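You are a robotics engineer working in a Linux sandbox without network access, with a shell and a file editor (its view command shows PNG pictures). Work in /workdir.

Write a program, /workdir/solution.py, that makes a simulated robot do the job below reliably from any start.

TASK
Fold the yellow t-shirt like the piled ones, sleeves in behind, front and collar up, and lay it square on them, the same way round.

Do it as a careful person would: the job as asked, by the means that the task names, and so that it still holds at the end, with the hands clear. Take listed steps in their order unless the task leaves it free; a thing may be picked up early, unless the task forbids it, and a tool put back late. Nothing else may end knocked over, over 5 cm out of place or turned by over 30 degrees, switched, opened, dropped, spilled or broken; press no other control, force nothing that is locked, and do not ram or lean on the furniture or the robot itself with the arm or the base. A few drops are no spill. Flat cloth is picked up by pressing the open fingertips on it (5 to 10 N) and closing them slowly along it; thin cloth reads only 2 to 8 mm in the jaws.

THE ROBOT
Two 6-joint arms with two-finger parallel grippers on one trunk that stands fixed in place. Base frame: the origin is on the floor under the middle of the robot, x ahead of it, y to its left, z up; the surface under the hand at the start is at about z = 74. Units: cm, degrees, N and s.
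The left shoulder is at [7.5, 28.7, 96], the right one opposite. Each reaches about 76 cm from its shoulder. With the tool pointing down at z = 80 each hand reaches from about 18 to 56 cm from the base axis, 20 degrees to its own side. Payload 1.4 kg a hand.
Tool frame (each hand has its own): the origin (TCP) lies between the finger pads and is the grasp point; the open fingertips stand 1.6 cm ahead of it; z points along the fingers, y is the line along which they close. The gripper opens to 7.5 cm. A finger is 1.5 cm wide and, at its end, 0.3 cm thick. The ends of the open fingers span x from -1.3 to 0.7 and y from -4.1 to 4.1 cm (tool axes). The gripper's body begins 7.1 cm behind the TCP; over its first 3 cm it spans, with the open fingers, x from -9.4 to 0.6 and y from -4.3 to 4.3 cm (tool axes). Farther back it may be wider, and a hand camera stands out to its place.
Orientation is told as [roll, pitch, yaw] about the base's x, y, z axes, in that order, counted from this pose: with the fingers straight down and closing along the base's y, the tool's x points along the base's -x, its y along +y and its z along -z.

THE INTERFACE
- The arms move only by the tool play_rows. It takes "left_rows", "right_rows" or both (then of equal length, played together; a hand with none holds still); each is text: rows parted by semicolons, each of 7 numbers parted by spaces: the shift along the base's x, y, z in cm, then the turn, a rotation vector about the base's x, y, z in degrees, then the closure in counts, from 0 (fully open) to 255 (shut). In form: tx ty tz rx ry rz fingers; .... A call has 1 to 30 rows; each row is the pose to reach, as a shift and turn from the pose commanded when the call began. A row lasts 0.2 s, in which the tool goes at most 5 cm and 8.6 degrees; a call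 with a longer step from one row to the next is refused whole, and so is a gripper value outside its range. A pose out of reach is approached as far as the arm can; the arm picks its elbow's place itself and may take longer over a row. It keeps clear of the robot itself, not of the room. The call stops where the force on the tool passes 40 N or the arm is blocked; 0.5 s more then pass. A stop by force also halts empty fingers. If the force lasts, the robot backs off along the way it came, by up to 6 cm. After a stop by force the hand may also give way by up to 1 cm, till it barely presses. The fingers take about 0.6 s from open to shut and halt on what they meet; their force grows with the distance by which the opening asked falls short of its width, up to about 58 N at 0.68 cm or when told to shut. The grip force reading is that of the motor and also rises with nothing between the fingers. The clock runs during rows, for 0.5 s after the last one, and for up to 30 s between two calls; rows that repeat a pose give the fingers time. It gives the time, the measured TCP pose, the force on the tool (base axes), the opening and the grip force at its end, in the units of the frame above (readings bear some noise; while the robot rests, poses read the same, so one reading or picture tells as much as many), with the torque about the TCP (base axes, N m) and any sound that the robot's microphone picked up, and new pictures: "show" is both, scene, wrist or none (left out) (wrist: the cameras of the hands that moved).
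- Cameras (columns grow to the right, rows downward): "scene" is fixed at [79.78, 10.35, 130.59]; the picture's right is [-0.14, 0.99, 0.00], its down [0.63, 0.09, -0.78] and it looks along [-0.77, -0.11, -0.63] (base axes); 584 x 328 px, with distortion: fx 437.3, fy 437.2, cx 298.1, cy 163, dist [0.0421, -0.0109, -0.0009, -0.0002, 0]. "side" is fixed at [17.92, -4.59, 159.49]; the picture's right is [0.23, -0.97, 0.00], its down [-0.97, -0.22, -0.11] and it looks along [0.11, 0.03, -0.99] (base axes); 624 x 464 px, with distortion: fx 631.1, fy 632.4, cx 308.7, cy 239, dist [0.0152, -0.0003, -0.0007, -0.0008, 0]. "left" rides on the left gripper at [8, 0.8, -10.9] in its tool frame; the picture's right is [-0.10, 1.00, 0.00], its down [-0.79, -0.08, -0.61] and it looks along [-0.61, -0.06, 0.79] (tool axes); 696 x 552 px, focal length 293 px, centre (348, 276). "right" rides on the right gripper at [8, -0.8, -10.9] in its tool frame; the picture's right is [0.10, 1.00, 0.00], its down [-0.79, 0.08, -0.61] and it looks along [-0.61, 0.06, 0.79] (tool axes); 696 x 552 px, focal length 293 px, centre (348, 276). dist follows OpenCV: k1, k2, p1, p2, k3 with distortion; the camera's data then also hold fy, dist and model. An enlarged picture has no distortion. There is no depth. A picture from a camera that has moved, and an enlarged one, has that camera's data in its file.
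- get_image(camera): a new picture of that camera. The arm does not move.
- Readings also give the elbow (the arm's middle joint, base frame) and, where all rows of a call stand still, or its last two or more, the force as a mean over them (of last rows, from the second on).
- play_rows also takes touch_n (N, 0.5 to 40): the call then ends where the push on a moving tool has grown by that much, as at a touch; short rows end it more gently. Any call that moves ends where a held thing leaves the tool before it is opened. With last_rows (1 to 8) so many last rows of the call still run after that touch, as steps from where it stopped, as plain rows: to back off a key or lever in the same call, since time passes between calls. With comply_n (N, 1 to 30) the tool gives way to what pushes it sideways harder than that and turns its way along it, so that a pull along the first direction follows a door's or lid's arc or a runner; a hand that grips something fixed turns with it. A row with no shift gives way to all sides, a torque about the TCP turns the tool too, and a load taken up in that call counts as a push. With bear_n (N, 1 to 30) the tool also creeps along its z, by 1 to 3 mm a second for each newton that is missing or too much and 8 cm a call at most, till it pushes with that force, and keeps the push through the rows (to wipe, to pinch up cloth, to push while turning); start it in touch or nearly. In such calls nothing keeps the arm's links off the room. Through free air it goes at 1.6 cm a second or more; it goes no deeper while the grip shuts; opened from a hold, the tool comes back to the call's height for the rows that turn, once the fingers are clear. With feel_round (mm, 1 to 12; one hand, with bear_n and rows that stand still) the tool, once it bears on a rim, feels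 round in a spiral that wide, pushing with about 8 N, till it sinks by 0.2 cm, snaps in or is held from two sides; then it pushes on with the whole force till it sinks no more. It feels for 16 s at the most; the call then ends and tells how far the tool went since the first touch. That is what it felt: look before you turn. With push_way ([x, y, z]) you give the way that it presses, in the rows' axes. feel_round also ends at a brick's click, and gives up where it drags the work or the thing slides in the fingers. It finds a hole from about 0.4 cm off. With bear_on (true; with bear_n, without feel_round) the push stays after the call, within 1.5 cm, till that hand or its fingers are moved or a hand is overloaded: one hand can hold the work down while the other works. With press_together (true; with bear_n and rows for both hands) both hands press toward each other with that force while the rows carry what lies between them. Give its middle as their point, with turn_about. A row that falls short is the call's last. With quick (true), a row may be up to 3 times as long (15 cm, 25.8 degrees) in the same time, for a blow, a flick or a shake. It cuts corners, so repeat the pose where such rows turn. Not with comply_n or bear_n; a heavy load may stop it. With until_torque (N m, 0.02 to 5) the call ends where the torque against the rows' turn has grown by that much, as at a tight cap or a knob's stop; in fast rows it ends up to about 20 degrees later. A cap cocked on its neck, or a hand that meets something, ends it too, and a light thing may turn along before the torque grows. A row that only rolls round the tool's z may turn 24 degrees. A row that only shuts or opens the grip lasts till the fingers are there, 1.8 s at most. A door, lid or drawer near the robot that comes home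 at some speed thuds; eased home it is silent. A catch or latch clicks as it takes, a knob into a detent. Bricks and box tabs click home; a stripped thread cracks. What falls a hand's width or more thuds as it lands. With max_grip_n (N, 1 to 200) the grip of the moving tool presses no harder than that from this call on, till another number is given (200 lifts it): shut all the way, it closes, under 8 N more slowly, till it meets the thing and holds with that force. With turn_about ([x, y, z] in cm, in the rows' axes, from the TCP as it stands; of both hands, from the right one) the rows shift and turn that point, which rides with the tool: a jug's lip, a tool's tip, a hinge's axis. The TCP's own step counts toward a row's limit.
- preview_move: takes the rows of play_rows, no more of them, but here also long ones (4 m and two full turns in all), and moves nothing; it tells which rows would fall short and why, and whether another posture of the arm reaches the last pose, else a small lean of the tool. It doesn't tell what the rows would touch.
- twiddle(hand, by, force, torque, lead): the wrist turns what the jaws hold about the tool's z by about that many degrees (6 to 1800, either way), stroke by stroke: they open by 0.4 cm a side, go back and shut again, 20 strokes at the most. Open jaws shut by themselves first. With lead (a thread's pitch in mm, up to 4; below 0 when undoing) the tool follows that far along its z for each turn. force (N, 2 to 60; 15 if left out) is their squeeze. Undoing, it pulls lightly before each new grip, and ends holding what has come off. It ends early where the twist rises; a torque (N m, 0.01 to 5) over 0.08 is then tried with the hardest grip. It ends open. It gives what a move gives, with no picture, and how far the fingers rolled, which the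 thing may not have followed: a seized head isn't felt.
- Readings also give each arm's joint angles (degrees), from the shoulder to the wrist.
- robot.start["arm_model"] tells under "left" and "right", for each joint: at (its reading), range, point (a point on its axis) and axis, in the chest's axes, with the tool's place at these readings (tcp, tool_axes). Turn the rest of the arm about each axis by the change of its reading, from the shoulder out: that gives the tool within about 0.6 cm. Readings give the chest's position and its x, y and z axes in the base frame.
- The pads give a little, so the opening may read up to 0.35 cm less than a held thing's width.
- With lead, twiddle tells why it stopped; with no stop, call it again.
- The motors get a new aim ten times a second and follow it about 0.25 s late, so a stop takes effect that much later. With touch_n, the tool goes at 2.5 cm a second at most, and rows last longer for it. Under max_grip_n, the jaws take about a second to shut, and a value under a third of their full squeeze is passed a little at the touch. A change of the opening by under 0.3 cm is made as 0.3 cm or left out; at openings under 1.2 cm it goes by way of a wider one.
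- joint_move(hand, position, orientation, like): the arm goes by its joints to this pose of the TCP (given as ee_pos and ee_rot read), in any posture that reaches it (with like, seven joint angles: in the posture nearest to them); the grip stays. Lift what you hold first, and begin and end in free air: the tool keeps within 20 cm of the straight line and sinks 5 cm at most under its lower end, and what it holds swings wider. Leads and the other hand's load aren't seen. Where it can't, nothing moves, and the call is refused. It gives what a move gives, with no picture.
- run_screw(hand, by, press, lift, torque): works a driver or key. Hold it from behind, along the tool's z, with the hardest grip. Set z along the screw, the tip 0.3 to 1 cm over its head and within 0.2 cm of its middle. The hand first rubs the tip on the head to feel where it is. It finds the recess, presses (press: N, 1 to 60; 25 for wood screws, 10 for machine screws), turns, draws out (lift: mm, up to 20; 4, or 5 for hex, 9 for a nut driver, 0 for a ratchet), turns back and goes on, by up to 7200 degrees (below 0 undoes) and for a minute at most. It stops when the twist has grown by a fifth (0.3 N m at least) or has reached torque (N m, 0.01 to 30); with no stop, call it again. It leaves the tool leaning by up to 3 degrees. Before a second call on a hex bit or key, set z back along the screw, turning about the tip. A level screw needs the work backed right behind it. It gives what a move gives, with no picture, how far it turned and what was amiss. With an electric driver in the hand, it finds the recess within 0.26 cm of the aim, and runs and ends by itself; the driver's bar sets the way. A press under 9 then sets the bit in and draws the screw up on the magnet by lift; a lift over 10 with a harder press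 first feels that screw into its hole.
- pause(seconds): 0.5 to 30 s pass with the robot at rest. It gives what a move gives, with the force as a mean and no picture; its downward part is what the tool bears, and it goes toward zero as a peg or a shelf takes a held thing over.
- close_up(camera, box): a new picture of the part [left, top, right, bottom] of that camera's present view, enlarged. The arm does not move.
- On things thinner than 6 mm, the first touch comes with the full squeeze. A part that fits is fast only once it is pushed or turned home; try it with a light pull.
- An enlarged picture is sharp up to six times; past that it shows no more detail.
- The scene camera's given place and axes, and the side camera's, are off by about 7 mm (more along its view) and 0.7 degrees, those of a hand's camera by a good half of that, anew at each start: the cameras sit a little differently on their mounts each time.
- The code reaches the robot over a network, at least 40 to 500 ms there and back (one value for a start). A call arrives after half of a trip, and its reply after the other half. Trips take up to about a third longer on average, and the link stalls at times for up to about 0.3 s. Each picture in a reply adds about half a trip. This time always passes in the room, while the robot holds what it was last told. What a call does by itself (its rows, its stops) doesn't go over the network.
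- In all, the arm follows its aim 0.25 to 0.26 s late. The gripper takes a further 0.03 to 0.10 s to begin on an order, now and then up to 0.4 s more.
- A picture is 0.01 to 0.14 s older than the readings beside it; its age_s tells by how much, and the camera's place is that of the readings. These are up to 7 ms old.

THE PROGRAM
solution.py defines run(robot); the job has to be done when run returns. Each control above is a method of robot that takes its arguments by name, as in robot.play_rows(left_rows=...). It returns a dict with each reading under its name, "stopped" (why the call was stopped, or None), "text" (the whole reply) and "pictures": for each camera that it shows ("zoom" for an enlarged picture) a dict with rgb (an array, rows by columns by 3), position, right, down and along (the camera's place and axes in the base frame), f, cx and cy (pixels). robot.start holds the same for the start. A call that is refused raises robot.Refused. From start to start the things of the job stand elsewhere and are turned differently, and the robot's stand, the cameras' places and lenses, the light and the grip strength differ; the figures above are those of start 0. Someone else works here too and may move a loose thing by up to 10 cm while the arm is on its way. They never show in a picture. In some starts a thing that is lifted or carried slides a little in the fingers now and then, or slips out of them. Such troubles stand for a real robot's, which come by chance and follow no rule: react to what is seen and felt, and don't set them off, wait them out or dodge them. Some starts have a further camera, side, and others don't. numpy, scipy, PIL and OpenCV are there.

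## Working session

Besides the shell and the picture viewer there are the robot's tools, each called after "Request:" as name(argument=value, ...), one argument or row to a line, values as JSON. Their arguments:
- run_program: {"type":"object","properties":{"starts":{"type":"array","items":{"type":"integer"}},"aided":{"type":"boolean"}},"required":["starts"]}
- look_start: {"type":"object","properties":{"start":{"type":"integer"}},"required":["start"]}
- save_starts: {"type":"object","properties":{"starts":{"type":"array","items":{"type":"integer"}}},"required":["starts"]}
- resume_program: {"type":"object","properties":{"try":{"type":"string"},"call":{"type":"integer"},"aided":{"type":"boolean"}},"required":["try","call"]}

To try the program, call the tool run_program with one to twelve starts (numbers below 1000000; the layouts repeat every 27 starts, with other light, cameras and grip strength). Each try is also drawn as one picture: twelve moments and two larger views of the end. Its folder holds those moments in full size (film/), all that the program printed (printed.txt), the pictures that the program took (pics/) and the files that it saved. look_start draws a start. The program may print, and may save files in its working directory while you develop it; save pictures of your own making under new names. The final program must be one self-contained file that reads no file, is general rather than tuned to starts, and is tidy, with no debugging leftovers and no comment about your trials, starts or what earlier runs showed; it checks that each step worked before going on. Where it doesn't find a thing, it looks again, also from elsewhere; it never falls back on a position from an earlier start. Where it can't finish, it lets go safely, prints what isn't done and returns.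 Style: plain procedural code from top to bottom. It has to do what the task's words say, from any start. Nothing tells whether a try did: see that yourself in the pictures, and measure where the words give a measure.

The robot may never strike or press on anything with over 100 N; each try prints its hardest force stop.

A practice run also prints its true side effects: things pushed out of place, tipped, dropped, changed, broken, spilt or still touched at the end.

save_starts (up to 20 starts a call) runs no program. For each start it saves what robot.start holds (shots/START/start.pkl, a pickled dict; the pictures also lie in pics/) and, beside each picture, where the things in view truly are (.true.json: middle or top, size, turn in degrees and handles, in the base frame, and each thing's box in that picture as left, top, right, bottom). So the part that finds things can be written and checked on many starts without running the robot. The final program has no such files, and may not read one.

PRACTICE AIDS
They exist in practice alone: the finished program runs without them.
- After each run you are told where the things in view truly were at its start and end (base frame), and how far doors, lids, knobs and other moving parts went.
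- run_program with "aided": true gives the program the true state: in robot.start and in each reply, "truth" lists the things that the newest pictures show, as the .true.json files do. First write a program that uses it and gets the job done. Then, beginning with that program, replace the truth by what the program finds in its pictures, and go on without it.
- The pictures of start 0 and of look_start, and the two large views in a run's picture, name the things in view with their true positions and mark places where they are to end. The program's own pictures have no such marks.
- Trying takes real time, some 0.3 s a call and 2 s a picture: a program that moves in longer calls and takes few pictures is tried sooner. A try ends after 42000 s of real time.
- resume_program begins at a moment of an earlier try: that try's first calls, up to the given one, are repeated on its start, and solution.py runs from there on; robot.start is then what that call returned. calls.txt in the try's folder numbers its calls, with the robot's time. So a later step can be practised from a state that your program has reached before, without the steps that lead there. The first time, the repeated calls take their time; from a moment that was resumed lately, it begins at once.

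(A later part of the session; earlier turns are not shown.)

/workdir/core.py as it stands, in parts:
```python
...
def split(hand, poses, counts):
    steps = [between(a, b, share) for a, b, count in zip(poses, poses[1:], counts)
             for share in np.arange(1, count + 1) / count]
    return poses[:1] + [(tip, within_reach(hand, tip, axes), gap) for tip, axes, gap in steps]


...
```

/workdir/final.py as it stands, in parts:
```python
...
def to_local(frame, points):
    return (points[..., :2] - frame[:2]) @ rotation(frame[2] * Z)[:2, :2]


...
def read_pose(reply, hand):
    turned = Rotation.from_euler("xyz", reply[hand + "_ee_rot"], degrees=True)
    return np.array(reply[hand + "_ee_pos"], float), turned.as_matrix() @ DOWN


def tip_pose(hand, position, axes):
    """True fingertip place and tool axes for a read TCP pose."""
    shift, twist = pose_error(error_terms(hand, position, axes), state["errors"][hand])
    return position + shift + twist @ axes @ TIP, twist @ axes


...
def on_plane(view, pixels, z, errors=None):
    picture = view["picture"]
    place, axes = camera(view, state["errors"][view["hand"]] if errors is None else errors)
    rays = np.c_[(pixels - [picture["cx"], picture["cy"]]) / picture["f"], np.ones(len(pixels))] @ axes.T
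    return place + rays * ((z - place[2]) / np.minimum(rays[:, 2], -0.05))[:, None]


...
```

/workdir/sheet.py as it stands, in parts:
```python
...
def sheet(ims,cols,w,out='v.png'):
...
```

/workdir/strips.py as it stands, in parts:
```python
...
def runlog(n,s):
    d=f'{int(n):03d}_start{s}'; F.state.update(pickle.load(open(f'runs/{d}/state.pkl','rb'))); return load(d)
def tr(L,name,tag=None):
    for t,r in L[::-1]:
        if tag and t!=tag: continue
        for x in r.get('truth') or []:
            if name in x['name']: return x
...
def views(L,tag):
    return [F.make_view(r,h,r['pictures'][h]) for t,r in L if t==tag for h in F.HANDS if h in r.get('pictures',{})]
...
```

```bash
cd /workdir && for s in 10 12 8; do echo "== $s"; grep -B2 -A2 "STOP=" runs/018_start$s/trace.txt | cut -c1-230; done; echo == 10; sed -n '/after1/,$p' runs/018_start10/trace.txt | cut -c1-200 | head -50; echo == 13; grep "pilefit\|^frame" runs/018_start13/trace.txt; echo == 16; sed -n '/^lay/,$p' runs/018_start16/trace.txt | cut -c1-260
```

```text
== 10
    l tip=[65.48  4.6  79.67] rot=[ -1.2 -45.    2. ] F=[-6.46, 3.75, -2.0] gap=4.05 g=0.1
    r tip=[ 37.08 -18.06  85.88] rot=[ 0.2 -1.2  6.9] F=[4.12, 0.96, -0.35] gap=4.08 g=0.0
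#42 [pinch2] play_rows n=5 t=71.0 real=808 STOP=stopped in row 2 (left hand): the force on the tool passed its limit at 40 N (the readings are from after the stop); the commanded pose is now the mea
    l tip=[65.47  4.59 79.41] rot=[ -1.2 -44.8   1.9] F=[6.1, -2.8, -2.0] gap=4.05 g=0.1
#43 [pinch2] pause n=0 t=72.2 real=811
--
#44 [open2] play_rows n=6 t=74.0 real=815
    l tip=[64.31  4.78 81.91] rot=[ -0.6 -44.1   1.3] F=[8.7, -4.0, -1.0] gap=3.46 g=0.1
#45 [open2] play_rows n=5 t=75.9 real=819 STOP=stopped in row 5 (left hand): the force on the tool passed its limit at 40 N (the readings are from after the stop); the commanded pose is now the mea
    l tip=[65.64  9.06 88.3 ] rot=[ -0.1 -45.    1.5] F=[-3.2, 1.5, -3.2] gap=4.05 g=0.0
#46 [open2] pause n=0 t=77.0 real=821
== 12
#104 [slide1] play_rows n=6 t=203.1 real=3264
    r tip=[ 33.63 -24.31  74.33] rot=[-29.4  -2.1  11.7] F=[-0.9, 1.4, 4.1] gap=0.42 g=0.1
#105 [slide1] play_rows n=12 t=205.3 real=3290 STOP=stopped in row 8 (right hand): the force on the tool passed its limit at 44 N (the readings are from after the stop); the commanded pose is now the me
    r tip=[ 33.63 -24.47  74.16] rot=[-18.5   1.   10.2] F=[2.2, 4.4, 11.2] gap=0.44 g=0.1
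#106 [slide1] pause n=0 t=206.5 real=3296
== 8
#104 [slide1] play_rows n=6 t=204.6 real=3096
    r tip=[ 25.94 -26.8   74.43] rot=[-22.1   4.7   7.3] F=[-1.3, -0.4, 7.5] gap=0.59 g=0.1
#105 [slide1] play_rows n=14 t=207.3 real=3203 STOP=stopped in row 10 (right hand): the force on the tool passed its limit at 42 N (the readings are from after the stop); the commanded pose is now the m
    r tip=[ 26.2  -27.61  74.21] rot=[-6.3  5.   9.8] F=[-1.6, -0.4, 5.9] gap=0.59 g=0.1
#106 [slide1] pause n=0 t=208.5 real=3244
== 10
#35 [after1] play_rows n=15 t=60.4 real=773
    l tip=[43.62  9.29 93.55] rot=[  6.6  -6.  -77.2] F=[5.6, -3.9, 0.9] gap=7.24 g=0.0
    r tip=[ 43.92 -22.28  92.48] rot=[-1.7 -1.8 78. ] F=[5.0, 1.3, 1.0] gap=7.45 g=0.0
#36 [after1] pause n=0 t=62.5 real=778
    l tip=[43.72  9.32 93.56] rot=[  6.9  -5.8 -77.8] F=[4.26, -3.1, 1.13] gap=7.24 g=0.1
    r tip=[ 43.96 -22.38  92.51] rot=[-1.8 -1.6 78.3] F=[4.77, 1.34, 0.65] gap=7.45 g=0.0
located [33.17 -7.5   4.07] [-5.3, 30.0] 0.92 other 1.8
#39 [hover2] play_rows n=14 t=67.2 real=789
    l tip=[66.65  3.83 81.59] rot=[ -3.4 -47.9   3. ] F=[-6.8, 3.3, 1.0] gap=4.05 g=0.0
    r tip=[ 37.03 -18.12  85.91] rot=[ 0.1 -1.   7.3] F=[4.6, 1.0, -1.1] gap=4.08 g=0.0
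#40 [hover2] pause n=0 t=69.3 real=803
    l tip=[65.48  4.6  79.67] rot=[ -1.2 -45.    2. ] F=[-6.46, 3.75, -2.0] gap=4.05 g=0.1
    r tip=[ 37.08 -18.06  85.88] rot=[ 0.2 -1.2  6.9] F=[4.12, 0.96, -0.35] gap=4.08 g=0.0
#42 [pinch2] play_rows n=5 t=71.0 real=808 STOP=stopped in row 2 (left hand): the force on the tool passed its limit at 40 N (the readings are from after the stop); the commanded pose is now the mea
    l tip=[65.47  4.59 79.41] rot=[ -1.2 -44.8   1.9] F=[6.1, -2.8, -2.0] gap=4.05 g=0.1
#43 [pinch2] pause n=0 t=72.2 real=811
    l tip=[65.39  4.63 79.33] rot=[ -1.  -44.7   1.9] F=[6.81, -3.98, -0.95] gap=4.05 g=0.1
    r tip=[ 37.06 -18.06  85.86] rot=[ 0.2 -1.1  6.9] F=[0.57, 0.07, -0.25] gap=4.08 g=0.0
#44 [open2] play_rows n=6 t=74.0 real=815
    l tip=[64.31  4.78 81.91] rot=[ -0.6 -44.1   1.3] F=[8.7, -4.0, -1.0] gap=3.46 g=0.1
#45 [open2] play_rows n=5 t=75.9 real=819 STOP=stopped in row 5 (left hand): the force on the tool passed its limit at 40 N (the readings are from after the stop); the commanded pose is now the mea
    l tip=[65.64  9.06 88.3 ] rot=[ -0.1 -45.    1.5] F=[-3.2, 1.5, -3.2] gap=4.05 g=0.0
#46 [open2] pause n=0 t=77.0 real=821
    l tip=[65.92  8.91 88.65] rot=[ -0.7 -45.9   1.9] F=[-3.57, 1.65, -2.22] gap=4.05 g=0.0
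    r tip=[ 37.05 -18.05  85.86] rot=[ 0.2 -1.1  6.9] F=[1.59, 0.24, 0.12] gap=4.08 g=0.0
== 13
frame [20.28  4.55  0.48]
pilefit [ 25.31 -32.46   5.14] 0.27
pilefit [ 23.74 -31.93  96.14] 3.34
pilefit [ 25.2  -32.48   5.17] 0.36
pilefit [ 23.73 -32.64   4.89] 4.2
pilefit [ 25.19 -33.17   6.87] 0.55
pilefit [ 23.67 -31.82  97.46] 3.57
== 16
lay l [ 35.74 -21.44  96.94] [-69.  -0. -67.] r [ 39.01 -29.82  96.94] [-85.  14.  35.]
lay l [ 30.06 -23.69  91.45] [-69.   4. -67.] r [ 33.32 -32.08  91.45] [-77.  11.  36.]
lay l [ 26.79 -24.98  88.3 ] [-69.   8. -67.] r [ 30.06 -33.37  88.3 ] [-73.  12.  40.]
lay l [ 23.19 -26.46  84.7 ] [-76.  15. -69.] r [ 26.45 -34.84  84.7 ] [-70.  15.  46.]
lay l [ 21.11 -27.38  82.45] [-87.  15. -56.] r [ 24.37 -35.76  82.45] [-68.  20.  50.]
lay l [ 19.63 -28.29  80.2 ] [-93.   2. -47.] r [ 22.9  -36.68  80.2 ] [-67.  20.  52.]
#78 [way3_2] play_rows n=7 t=161.6 real=2773
    l tip=[35.97 -8.92 96.5 ] rot=[  1.2 -68.7 -80.9] F=[-2.2, 2.1, -0.3] gap=0.76 g=44.4
    r tip=[ 38.76 -17.51  96.13] rot=[  4.4  54.7 -81.3] F=[4.0, -1.2, -1.6] gap=0.63 g=45.4
#79 [way3_2] play_rows n=6 t=163.7 real=2865
    l tip=[ 35.45 -21.57  96.85] rot=[ -1.4 -70.  -69.3] F=[-3.2, 4.5, -0.2] gap=0.76 g=44.7
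    r tip=[ 38.88 -29.56  96.08] rot=[ 15.7  36.3 -77.8] F=[1.7, -1.1, -2.5] gap=0.63 g=45.4
#80 [over3] pause n=0 t=166.1 real=3012
    l tip=[ 35.55 -21.51  96.79] rot=[ -1.5 -69.8 -68.7] F=[-2.37, 3.93, -0.89] gap=0.76 g=44.7
    r tip=[ 38.84 -29.62  96.03] rot=[ 15.7  36.  -77.6] F=[2.04, -0.88, -1.01] gap=0.63 g=45.4
pilefit [ 27.79 -30.33  20.39] 0.16
#82 [way3_3] play_rows n=8 t=169.4 real=3199
    l tip=[ 25.44 -25.26  86.89] rot=[ 18.1 -68.1 -88.1] F=[0.2, 0.7, 1.9] gap=0.76 g=43.8
    r tip=[ 29.38 -33.39  86.97] rot=[ 15.   42.4 -65.1] F=[0.4, 0.7, 0.3] gap=0.63 g=45.3
#83 [way3_3] play_rows n=7 t=171.1 real=3316
    l tip=[ 21.74 -27.53  83.22] rot=[  27.8  -60.9 -107. ] F=[-1.3, 3.3, 2.3] gap=0.76 g=43.9
    r tip=[ 24.47 -35.43  81.95] rot=[ 28.7  48.5 -49.5] F=[-0.6, 3.1, 1.6] gap=0.63 g=44.8
    ! left hand out of reach, approached as far as the arm can: row 4 (row 4: the arm would meet the robot's body; short by 0.7 cm and 3.0 degrees)
#84 [way3_3] pause n=0 t=172.5 real=3437
    l tip=[ 21.64 -27.35  82.95] rot=[  27.3  -60.1 -106.8] F=[-0.99, 4.09, 1.68] gap=0.76 g=44.0
    r tip=[ 24.42 -35.47  81.93] rot=[ 29.5  48.1 -48.4] F=[-1.17, 2.51, 1.91] gap=0.63 g=45.2
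#85 [way3_3] play_rows n=5 t=173.6 real=3512
    l tip=[ 21.64 -27.35  82.95] rot=[  27.3  -60.1 -106.8] F=[-1.3, 3.7, 1.4] gap=0.76 g=43.3
    r tip=[ 24.33 -35.67  81.69] rot=[ 30.   48.  -47.9] F=[-1.3, 2.8, 3.0] gap=0.63 g=45.1
    ! left hand out of reach, approached as far as the arm can: row 1 (row 1: the arm would meet the robot's body; short by 0.4 cm and 2.0 degrees)
#86 [way3_3] pause n=0 t=175.0 real=3608
    l tip=[ 21.64 -27.36  82.95] rot=[  27.3  -60.1 -106.9] F=[-0.86, 3.42, 1.24] gap=0.76 g=43.9
    r tip=[ 24.35 -35.7   81.64] rot=[ 30.   47.9 -47.7] F=[-1.22, 2.54, 1.84] gap=0.63 g=45.3
#87 [way3_3] play_rows n=5 t=176.1 real=3685
    l tip=[ 21.63 -27.37  82.95] rot=[  27.3  -60.1 -106.9] F=[-0.5, 3.0, 2.3] gap=0.76 g=43.4
    r tip=[ 24.28 -35.89  81.34] rot=[ 30.   47.9 -47.3] F=[-1.7, 2.9, 1.6] gap=0.63 g=44.9
    ! left hand out of reach, approached as far as the arm can: row 1 (row 1: the arm would meet the robot's body; short by 0.4 cm and 2.0 degrees)
#88 [way3_3] pause n=0 t=177.5 real=3794
    l tip=[ 21.63 -27.38  82.95] rot=[  27.3  -60.1 -106.9] F=[-0.85, 2.63, 1.09] gap=0.76 g=43.8
    r tip=[ 24.24 -35.89  81.35] rot=[ 30.   48.  -47.2] F=[-1.23, 2.92, 1.75] gap=0.63 g=44.7
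FOLLOW FAILED
#89 [way3_3] play_rows n=2 t=178.8 real=3889
    l tip=[ 21.63 -27.38  82.95] rot=[  27.3  -60.1 -106.9] F=[0.4, 2.1, 1.5] gap=0.76 g=44.1
    r tip=[ 24.14 -35.86  81.19] rot=[ 30.   48.4 -47.1] F=[-1.1, 3.0, 1.4] gap=0.63 g=45.4
    ! left hand out of reach, approached as far as the arm can: row 2 (row 2: the arm would meet the robot's body; short by 0.4 cm and 0.0 degrees)
#90 [way3_3] pause n=0 t=180.2 real=3984
    l tip=[ 21.62 -27.38  82.95] rot=[  27.3  -60.1 -106.9] F=[-0.72, 2.46, 1.64] gap=0.76 g=43.9
    r tip=[ 24.14 -35.84  81.19] rot=[ 30.   48.4 -47.1] F=[-0.05, 1.26, 1.66] gap=0.63 g=45.7
#91 [open3] play_rows n=6 t=182.4 real=4039
    l tip=[ 21.29 -26.03  84.71] rot=[  27.6  -59.3 -107.6] F=[1.5, -4.4, -1.9] gap=3.53 g=0.0
    r tip=[ 24.3  -37.19  82.97] rot=[ 30.   45.4 -47.6] F=[-0.1, -0.2, -2.3] gap=3.46 g=0.1
#92 [open3] play_rows n=5 t=184.3 real=4064
    l tip=[ 22.71 -23.38  93.59] rot=[  28.1  -59.4 -107.8] F=[-0.6, 0.4, -2.9] gap=3.83 g=0.0
    r tip=[ 24.86 -40.05  91.52] rot=[ 27.4  25.1 -59.8] F=[0.7, -1.6, -1.9] gap=4.09 g=0.1
```

```bash
cd /workdir && python3 strips.py after3 6 18:12,25,3,8,22,2,5,20,19
```

```text
(no output)
```

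View /workdir/v.png

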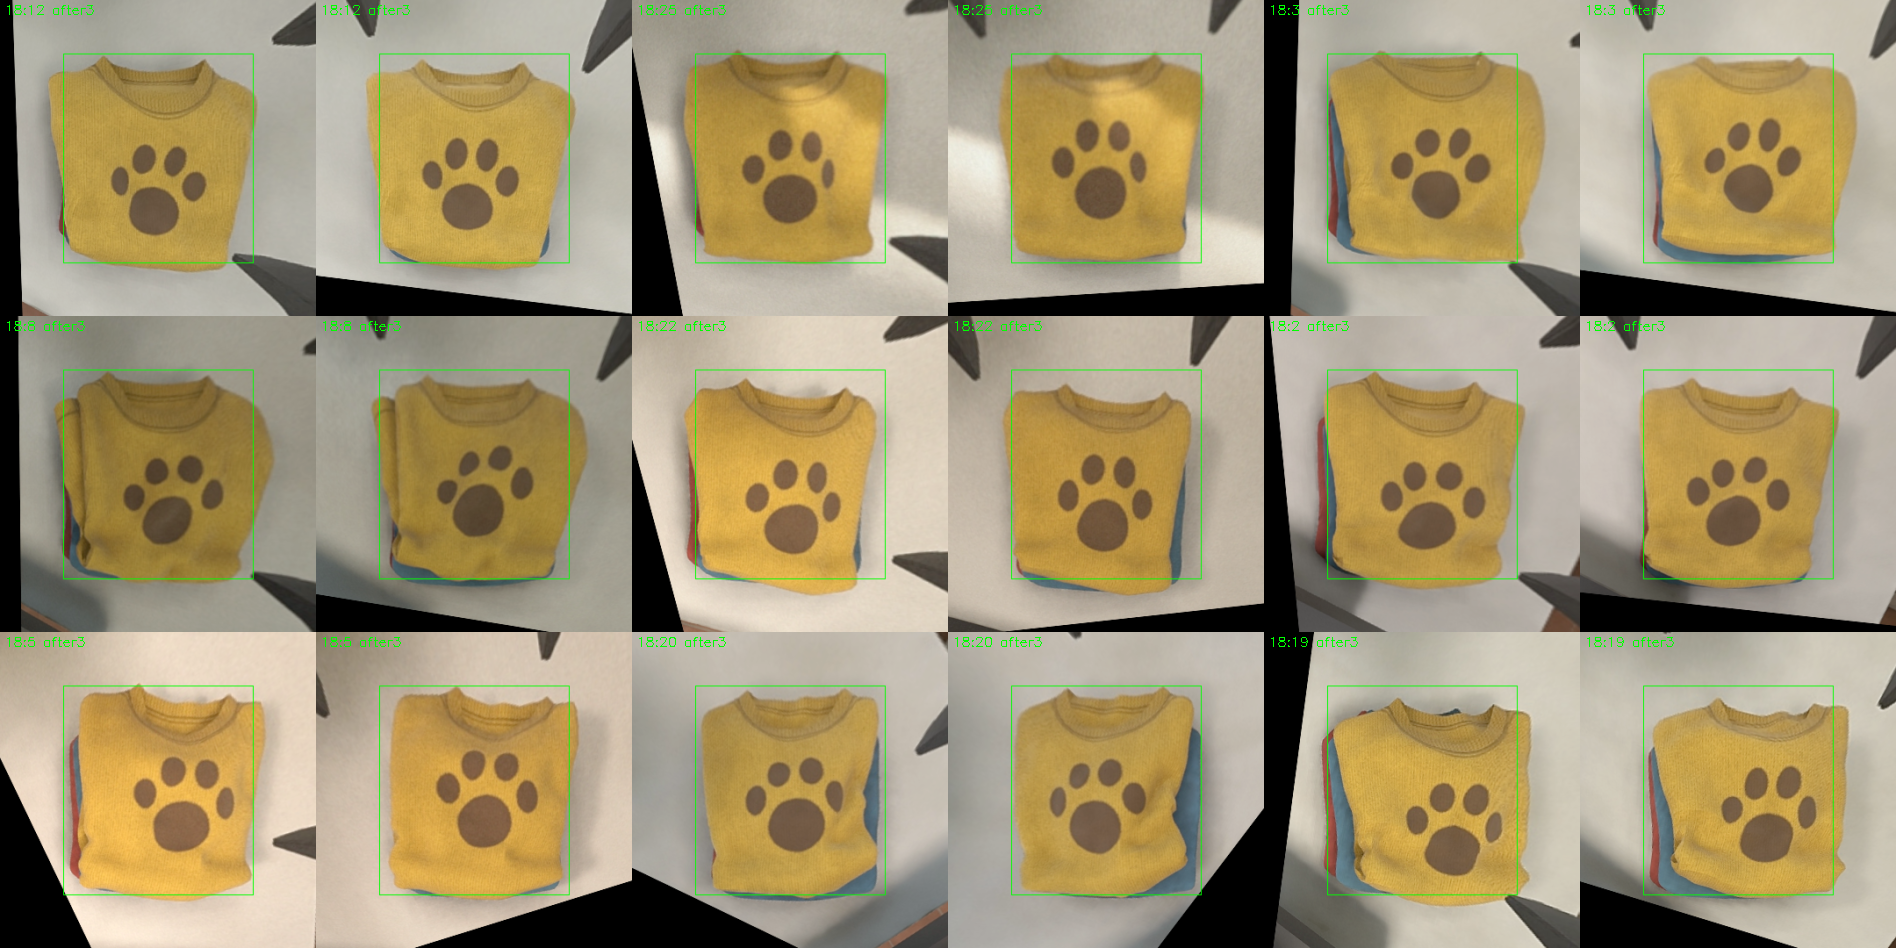

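```bash
cd /workdir && cat > splay.py <<'E'
import sys,re
from strips import *
np.set_printoptions(precision=1,suppress=True,linewidth=220)
def measure(L,tag='after3'):
    B=tr(L,'blue',tag); f=np.r_[B['centre'][:2],B['yaw']+90]; vs=views(L,tag)[-2:]
    E=[F.to_local(f,F.on_plane(v,v['shirt'][1],79.3)) for v in vs]; out=[]
    for sgn in(1,-1):
        out.append([sgn*min(np.percentile(sgn*e[(abs(e[:,0]-u)<1.5)&(sgn*e[:,1]>3),1],70) for e in E if ((abs(e[:,0]-u)<1.5)&(sgn*e[:,1]>3)).any()) for u in(-6,0,5.5)])
    e=np.vstack(E); return np.array(out),np.percentile(e[:,0],[1,99]),f
if __name__=='__main__':
  for a in sys.argv[1:]:
    n,ss=a.split(':')
    for s in ss.split(','):
        L=runlog(n,s); T=open(f'runs/{int(n):03d}_start{s}/trace.txt').read()
        try: o,u,f=measure(L)
        except Exception as e: print(n,s,'-',e); continue
        Y=tr(L,'yellow','after3'); m=re.findall(r'located \[(.*?)\] \[(.*?), (.*?)\]',T)
        def ang(r,h): return F.Rotation.from_matrix(F.tip_pose(h,*F.read_pose(r,h))[1]@F.DOWN).as_euler('ZXY',degrees=True)
        W=[r for t,r in L if t.startswith('way3') or t=='over3']; P=[r for t,r in L if t=='pinch3']; O=[r for t,r in L if t=='over3']
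        x=''
        if O and P:
            p,k=P[-1],O[0]; x=f"grip p {ang(p,'left')[2]:.0f},{ang(p,'right')[2]:.0f} over L{ang(k,'left')-[f[2]-90,0,0]} R{ang(k,'right')-[f[2]-90,0,0]} d{np.linalg.norm(F.tip_pose('left',*F.read_pose(k,'left'))[0]-F.tip_pose('right',*F.read_pose(k,'right'))[0]):.1f} th{k['left_finger_gap']},{k['right_finger_gap']}"
        print(n,s,'L',o[0],'R',o[1],'W',o[0]-o[1],'u',u,'neck',F.to_local(f,np.array(Y['neck'])),'h%.0f'%f[2],x)
E
python3 splay.py 18:12,25,3,8,22,2,5,20,19 16:15,21,25,26,14,11,7,8,3,6 12:0,1,17,18,19,20,22,23,24,4,9 2>&1 | cut -c1-250; python3 - <<'E'
from strips import *
L=runlog(18,13); ims=[]
for v in views(L,'pile')[:6]:
    im=v['picture']['rgb'][:,:,::-1].copy()
    for p in v['pile'][1]: cv2.circle(im,(int(p[0]),int(p[1])),1,(0,255,0),-1)
    ims.append((im,v['hand']))
sheet.sheet(ims,3,500)
E
```

```text
18 12 L [ 9.   9.7 10.1] R [-7.2 -8.5 -9.3] W [16.3 18.1 19.4] u [-10.7   9.3] neck [ 8.9 -0.2] h28 grip p -41,35 over L[ -0.4   0.3 -67.2] R[-21.3  19.7  27.3] d8.8 th0.62,0.6
18 25 - min() iterable argument is empty
18 3 - min() iterable argument is empty
18 8 L [7.7 8.8 9.6] R [ -8.4 -10.4 -10. ] W [16.1 19.1 19.6] u [-10.3   9.3] neck [10.  -0.6] h30 grip p -39,37 over L[ -0.2   0.4 -65.6] R[-15.9  18.7  23.1] d8.7 th0.67,0.62
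18 22 L [8.8 9.2 9.7] R [-6.4 -7.3 -7.9] W [15.2 16.5 17.7] u [-11.4   8.8] neck [ 8.9 -1.2] h15 grip p -43,33 over L[ -1.8   0.4 -69.5] R[-23.   14.4  37.1] d9.0 th0.66,0.62
18 2 L [8.9 9.  9.2] R [-7.1 -8.4 -9.3] W [16.  17.4 18.6] u [-10.8   9.4] neck [ 9.2 -0.9] h26 grip p -40,35 over L[ -2.3   0.3 -67.3] R[-15.5  14.7  22.2] d8.5 th0.61,0.65
18 5 L [7.6 7.9 7.4] R [-8.2 -9.  -9.8] W [15.8 17.  17.3] u [-10.4   9.8] neck [ 9.  -2.1] h4 grip p -38,38 over L[  1.8   1.5 -71.4] R[-13.6  15.3  43.4] d8.8 th0.75,0.65
18 20 - min() iterable argument is empty
18 19 - min() iterable argument is empty
16 15 - min() iterable argument is empty
16 21 - min() iterable argument is empty
16 25 L [7.5 8.1 8.5] R [-7.1 -7.8 -9.2] W [14.6 15.9 17.7] u [-9.1 10.5] neck [10.   2.3] h18 grip p -43,36 over L[  0.4   1.5 -74.1] R[-28.5  15.7  46.7] d8.9 th0.62,0.6
16 26 L [7.7 8.1 9. ] R [-8.5 -9.5 -9.9] W [16.2 17.6 18.9] u [-9.9  9.3] neck [10.5 -0.8] h22 grip p -45,34 over L[ -0.4   0.6 -71.5] R[-22.3  17.2  29.7] d8.6 th0.69,0.66
16 14 L [6.8 7.7 8.3] R [-8.6 -8.5 -8.4] W [15.4 16.1 16.7] u [-10.8   9.2] neck [8.9 0.1] h3 grip p -45,34 over L[  1.4   1.4 -74.8] R[-17.    8.4  50.6] d8.6 th0.6,0.63
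16 11 - min() iterable argument is empty
16 7 L [7.6 7.9 8.3] R [-8.7 -9.3 -9.6] W [16.3 17.1 17.9] u [-10.  10.] neck [ 9.5 -0.9] h23 grip p -45,34 over L[ -0.4   0.7 -71.2] R[-26.4  18.3  33.4] d8.7 th0.59,0.66
16 8 - min() iterable argument is empty
16 3 - min() iterable argument is empty
16 6 L [7.2 7.7 7.9] R [-8.  -8.6 -9.4] W [15.3 16.3 17.3] u [-10.    9.6] neck [ 9.6 -1.9] h17 grip p -42,37 over L[ -0.4   1.  -69.4] R[-25.4  16.6  42.3] d8.9 th0.78,0.68
12 0 - min() iterable argument is empty
12 1 - min() iterable argument is empty
12 17 L [7.5 8.2 8.4] R [ -8.9  -9.6 -10.9] W [16.4 17.9 19.2] u [-9.8  9.2] neck [ 8.5 -1.5] h-2 grip p -44,42 over L[ -5.1   0.4 -44.8] R[ 7.4  0.2 40.2] d7.4 th0.61,0.61
12 18 L [ 8.3 10.2 10.2] R [-8.4 -9.  -9.7] W [16.7 19.2 19.9] u [-10.    9.5] neck [9.7 1. ] h18 grip p -44,36 over L[-12.9   0.5 -64.1] R[-11.4   0.3  51.8] d9.3 th0.72,0.8
Traceback (most recent call last):
  File "/workdir/splay.py", line 14, in <module>
    L=runlog(n,s); T=open(f'runs/{int(n):03d}_start{s}/trace.txt').read()
  File "/workdir/strips.py", line 6, in runlog
    d=f'{int(n):03d}_start{s}'; F.state.update(pickle.load(open(f'runs/{d}/state.pkl','rb'))); return load(d)
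                                                           ~~~~^^^^^^^^^^^^^^^^^^^^^^^^^^^^
FileNotFoundError: [Errno 2] No such file or directory: 'runs/012_start19/state.pkl'
```

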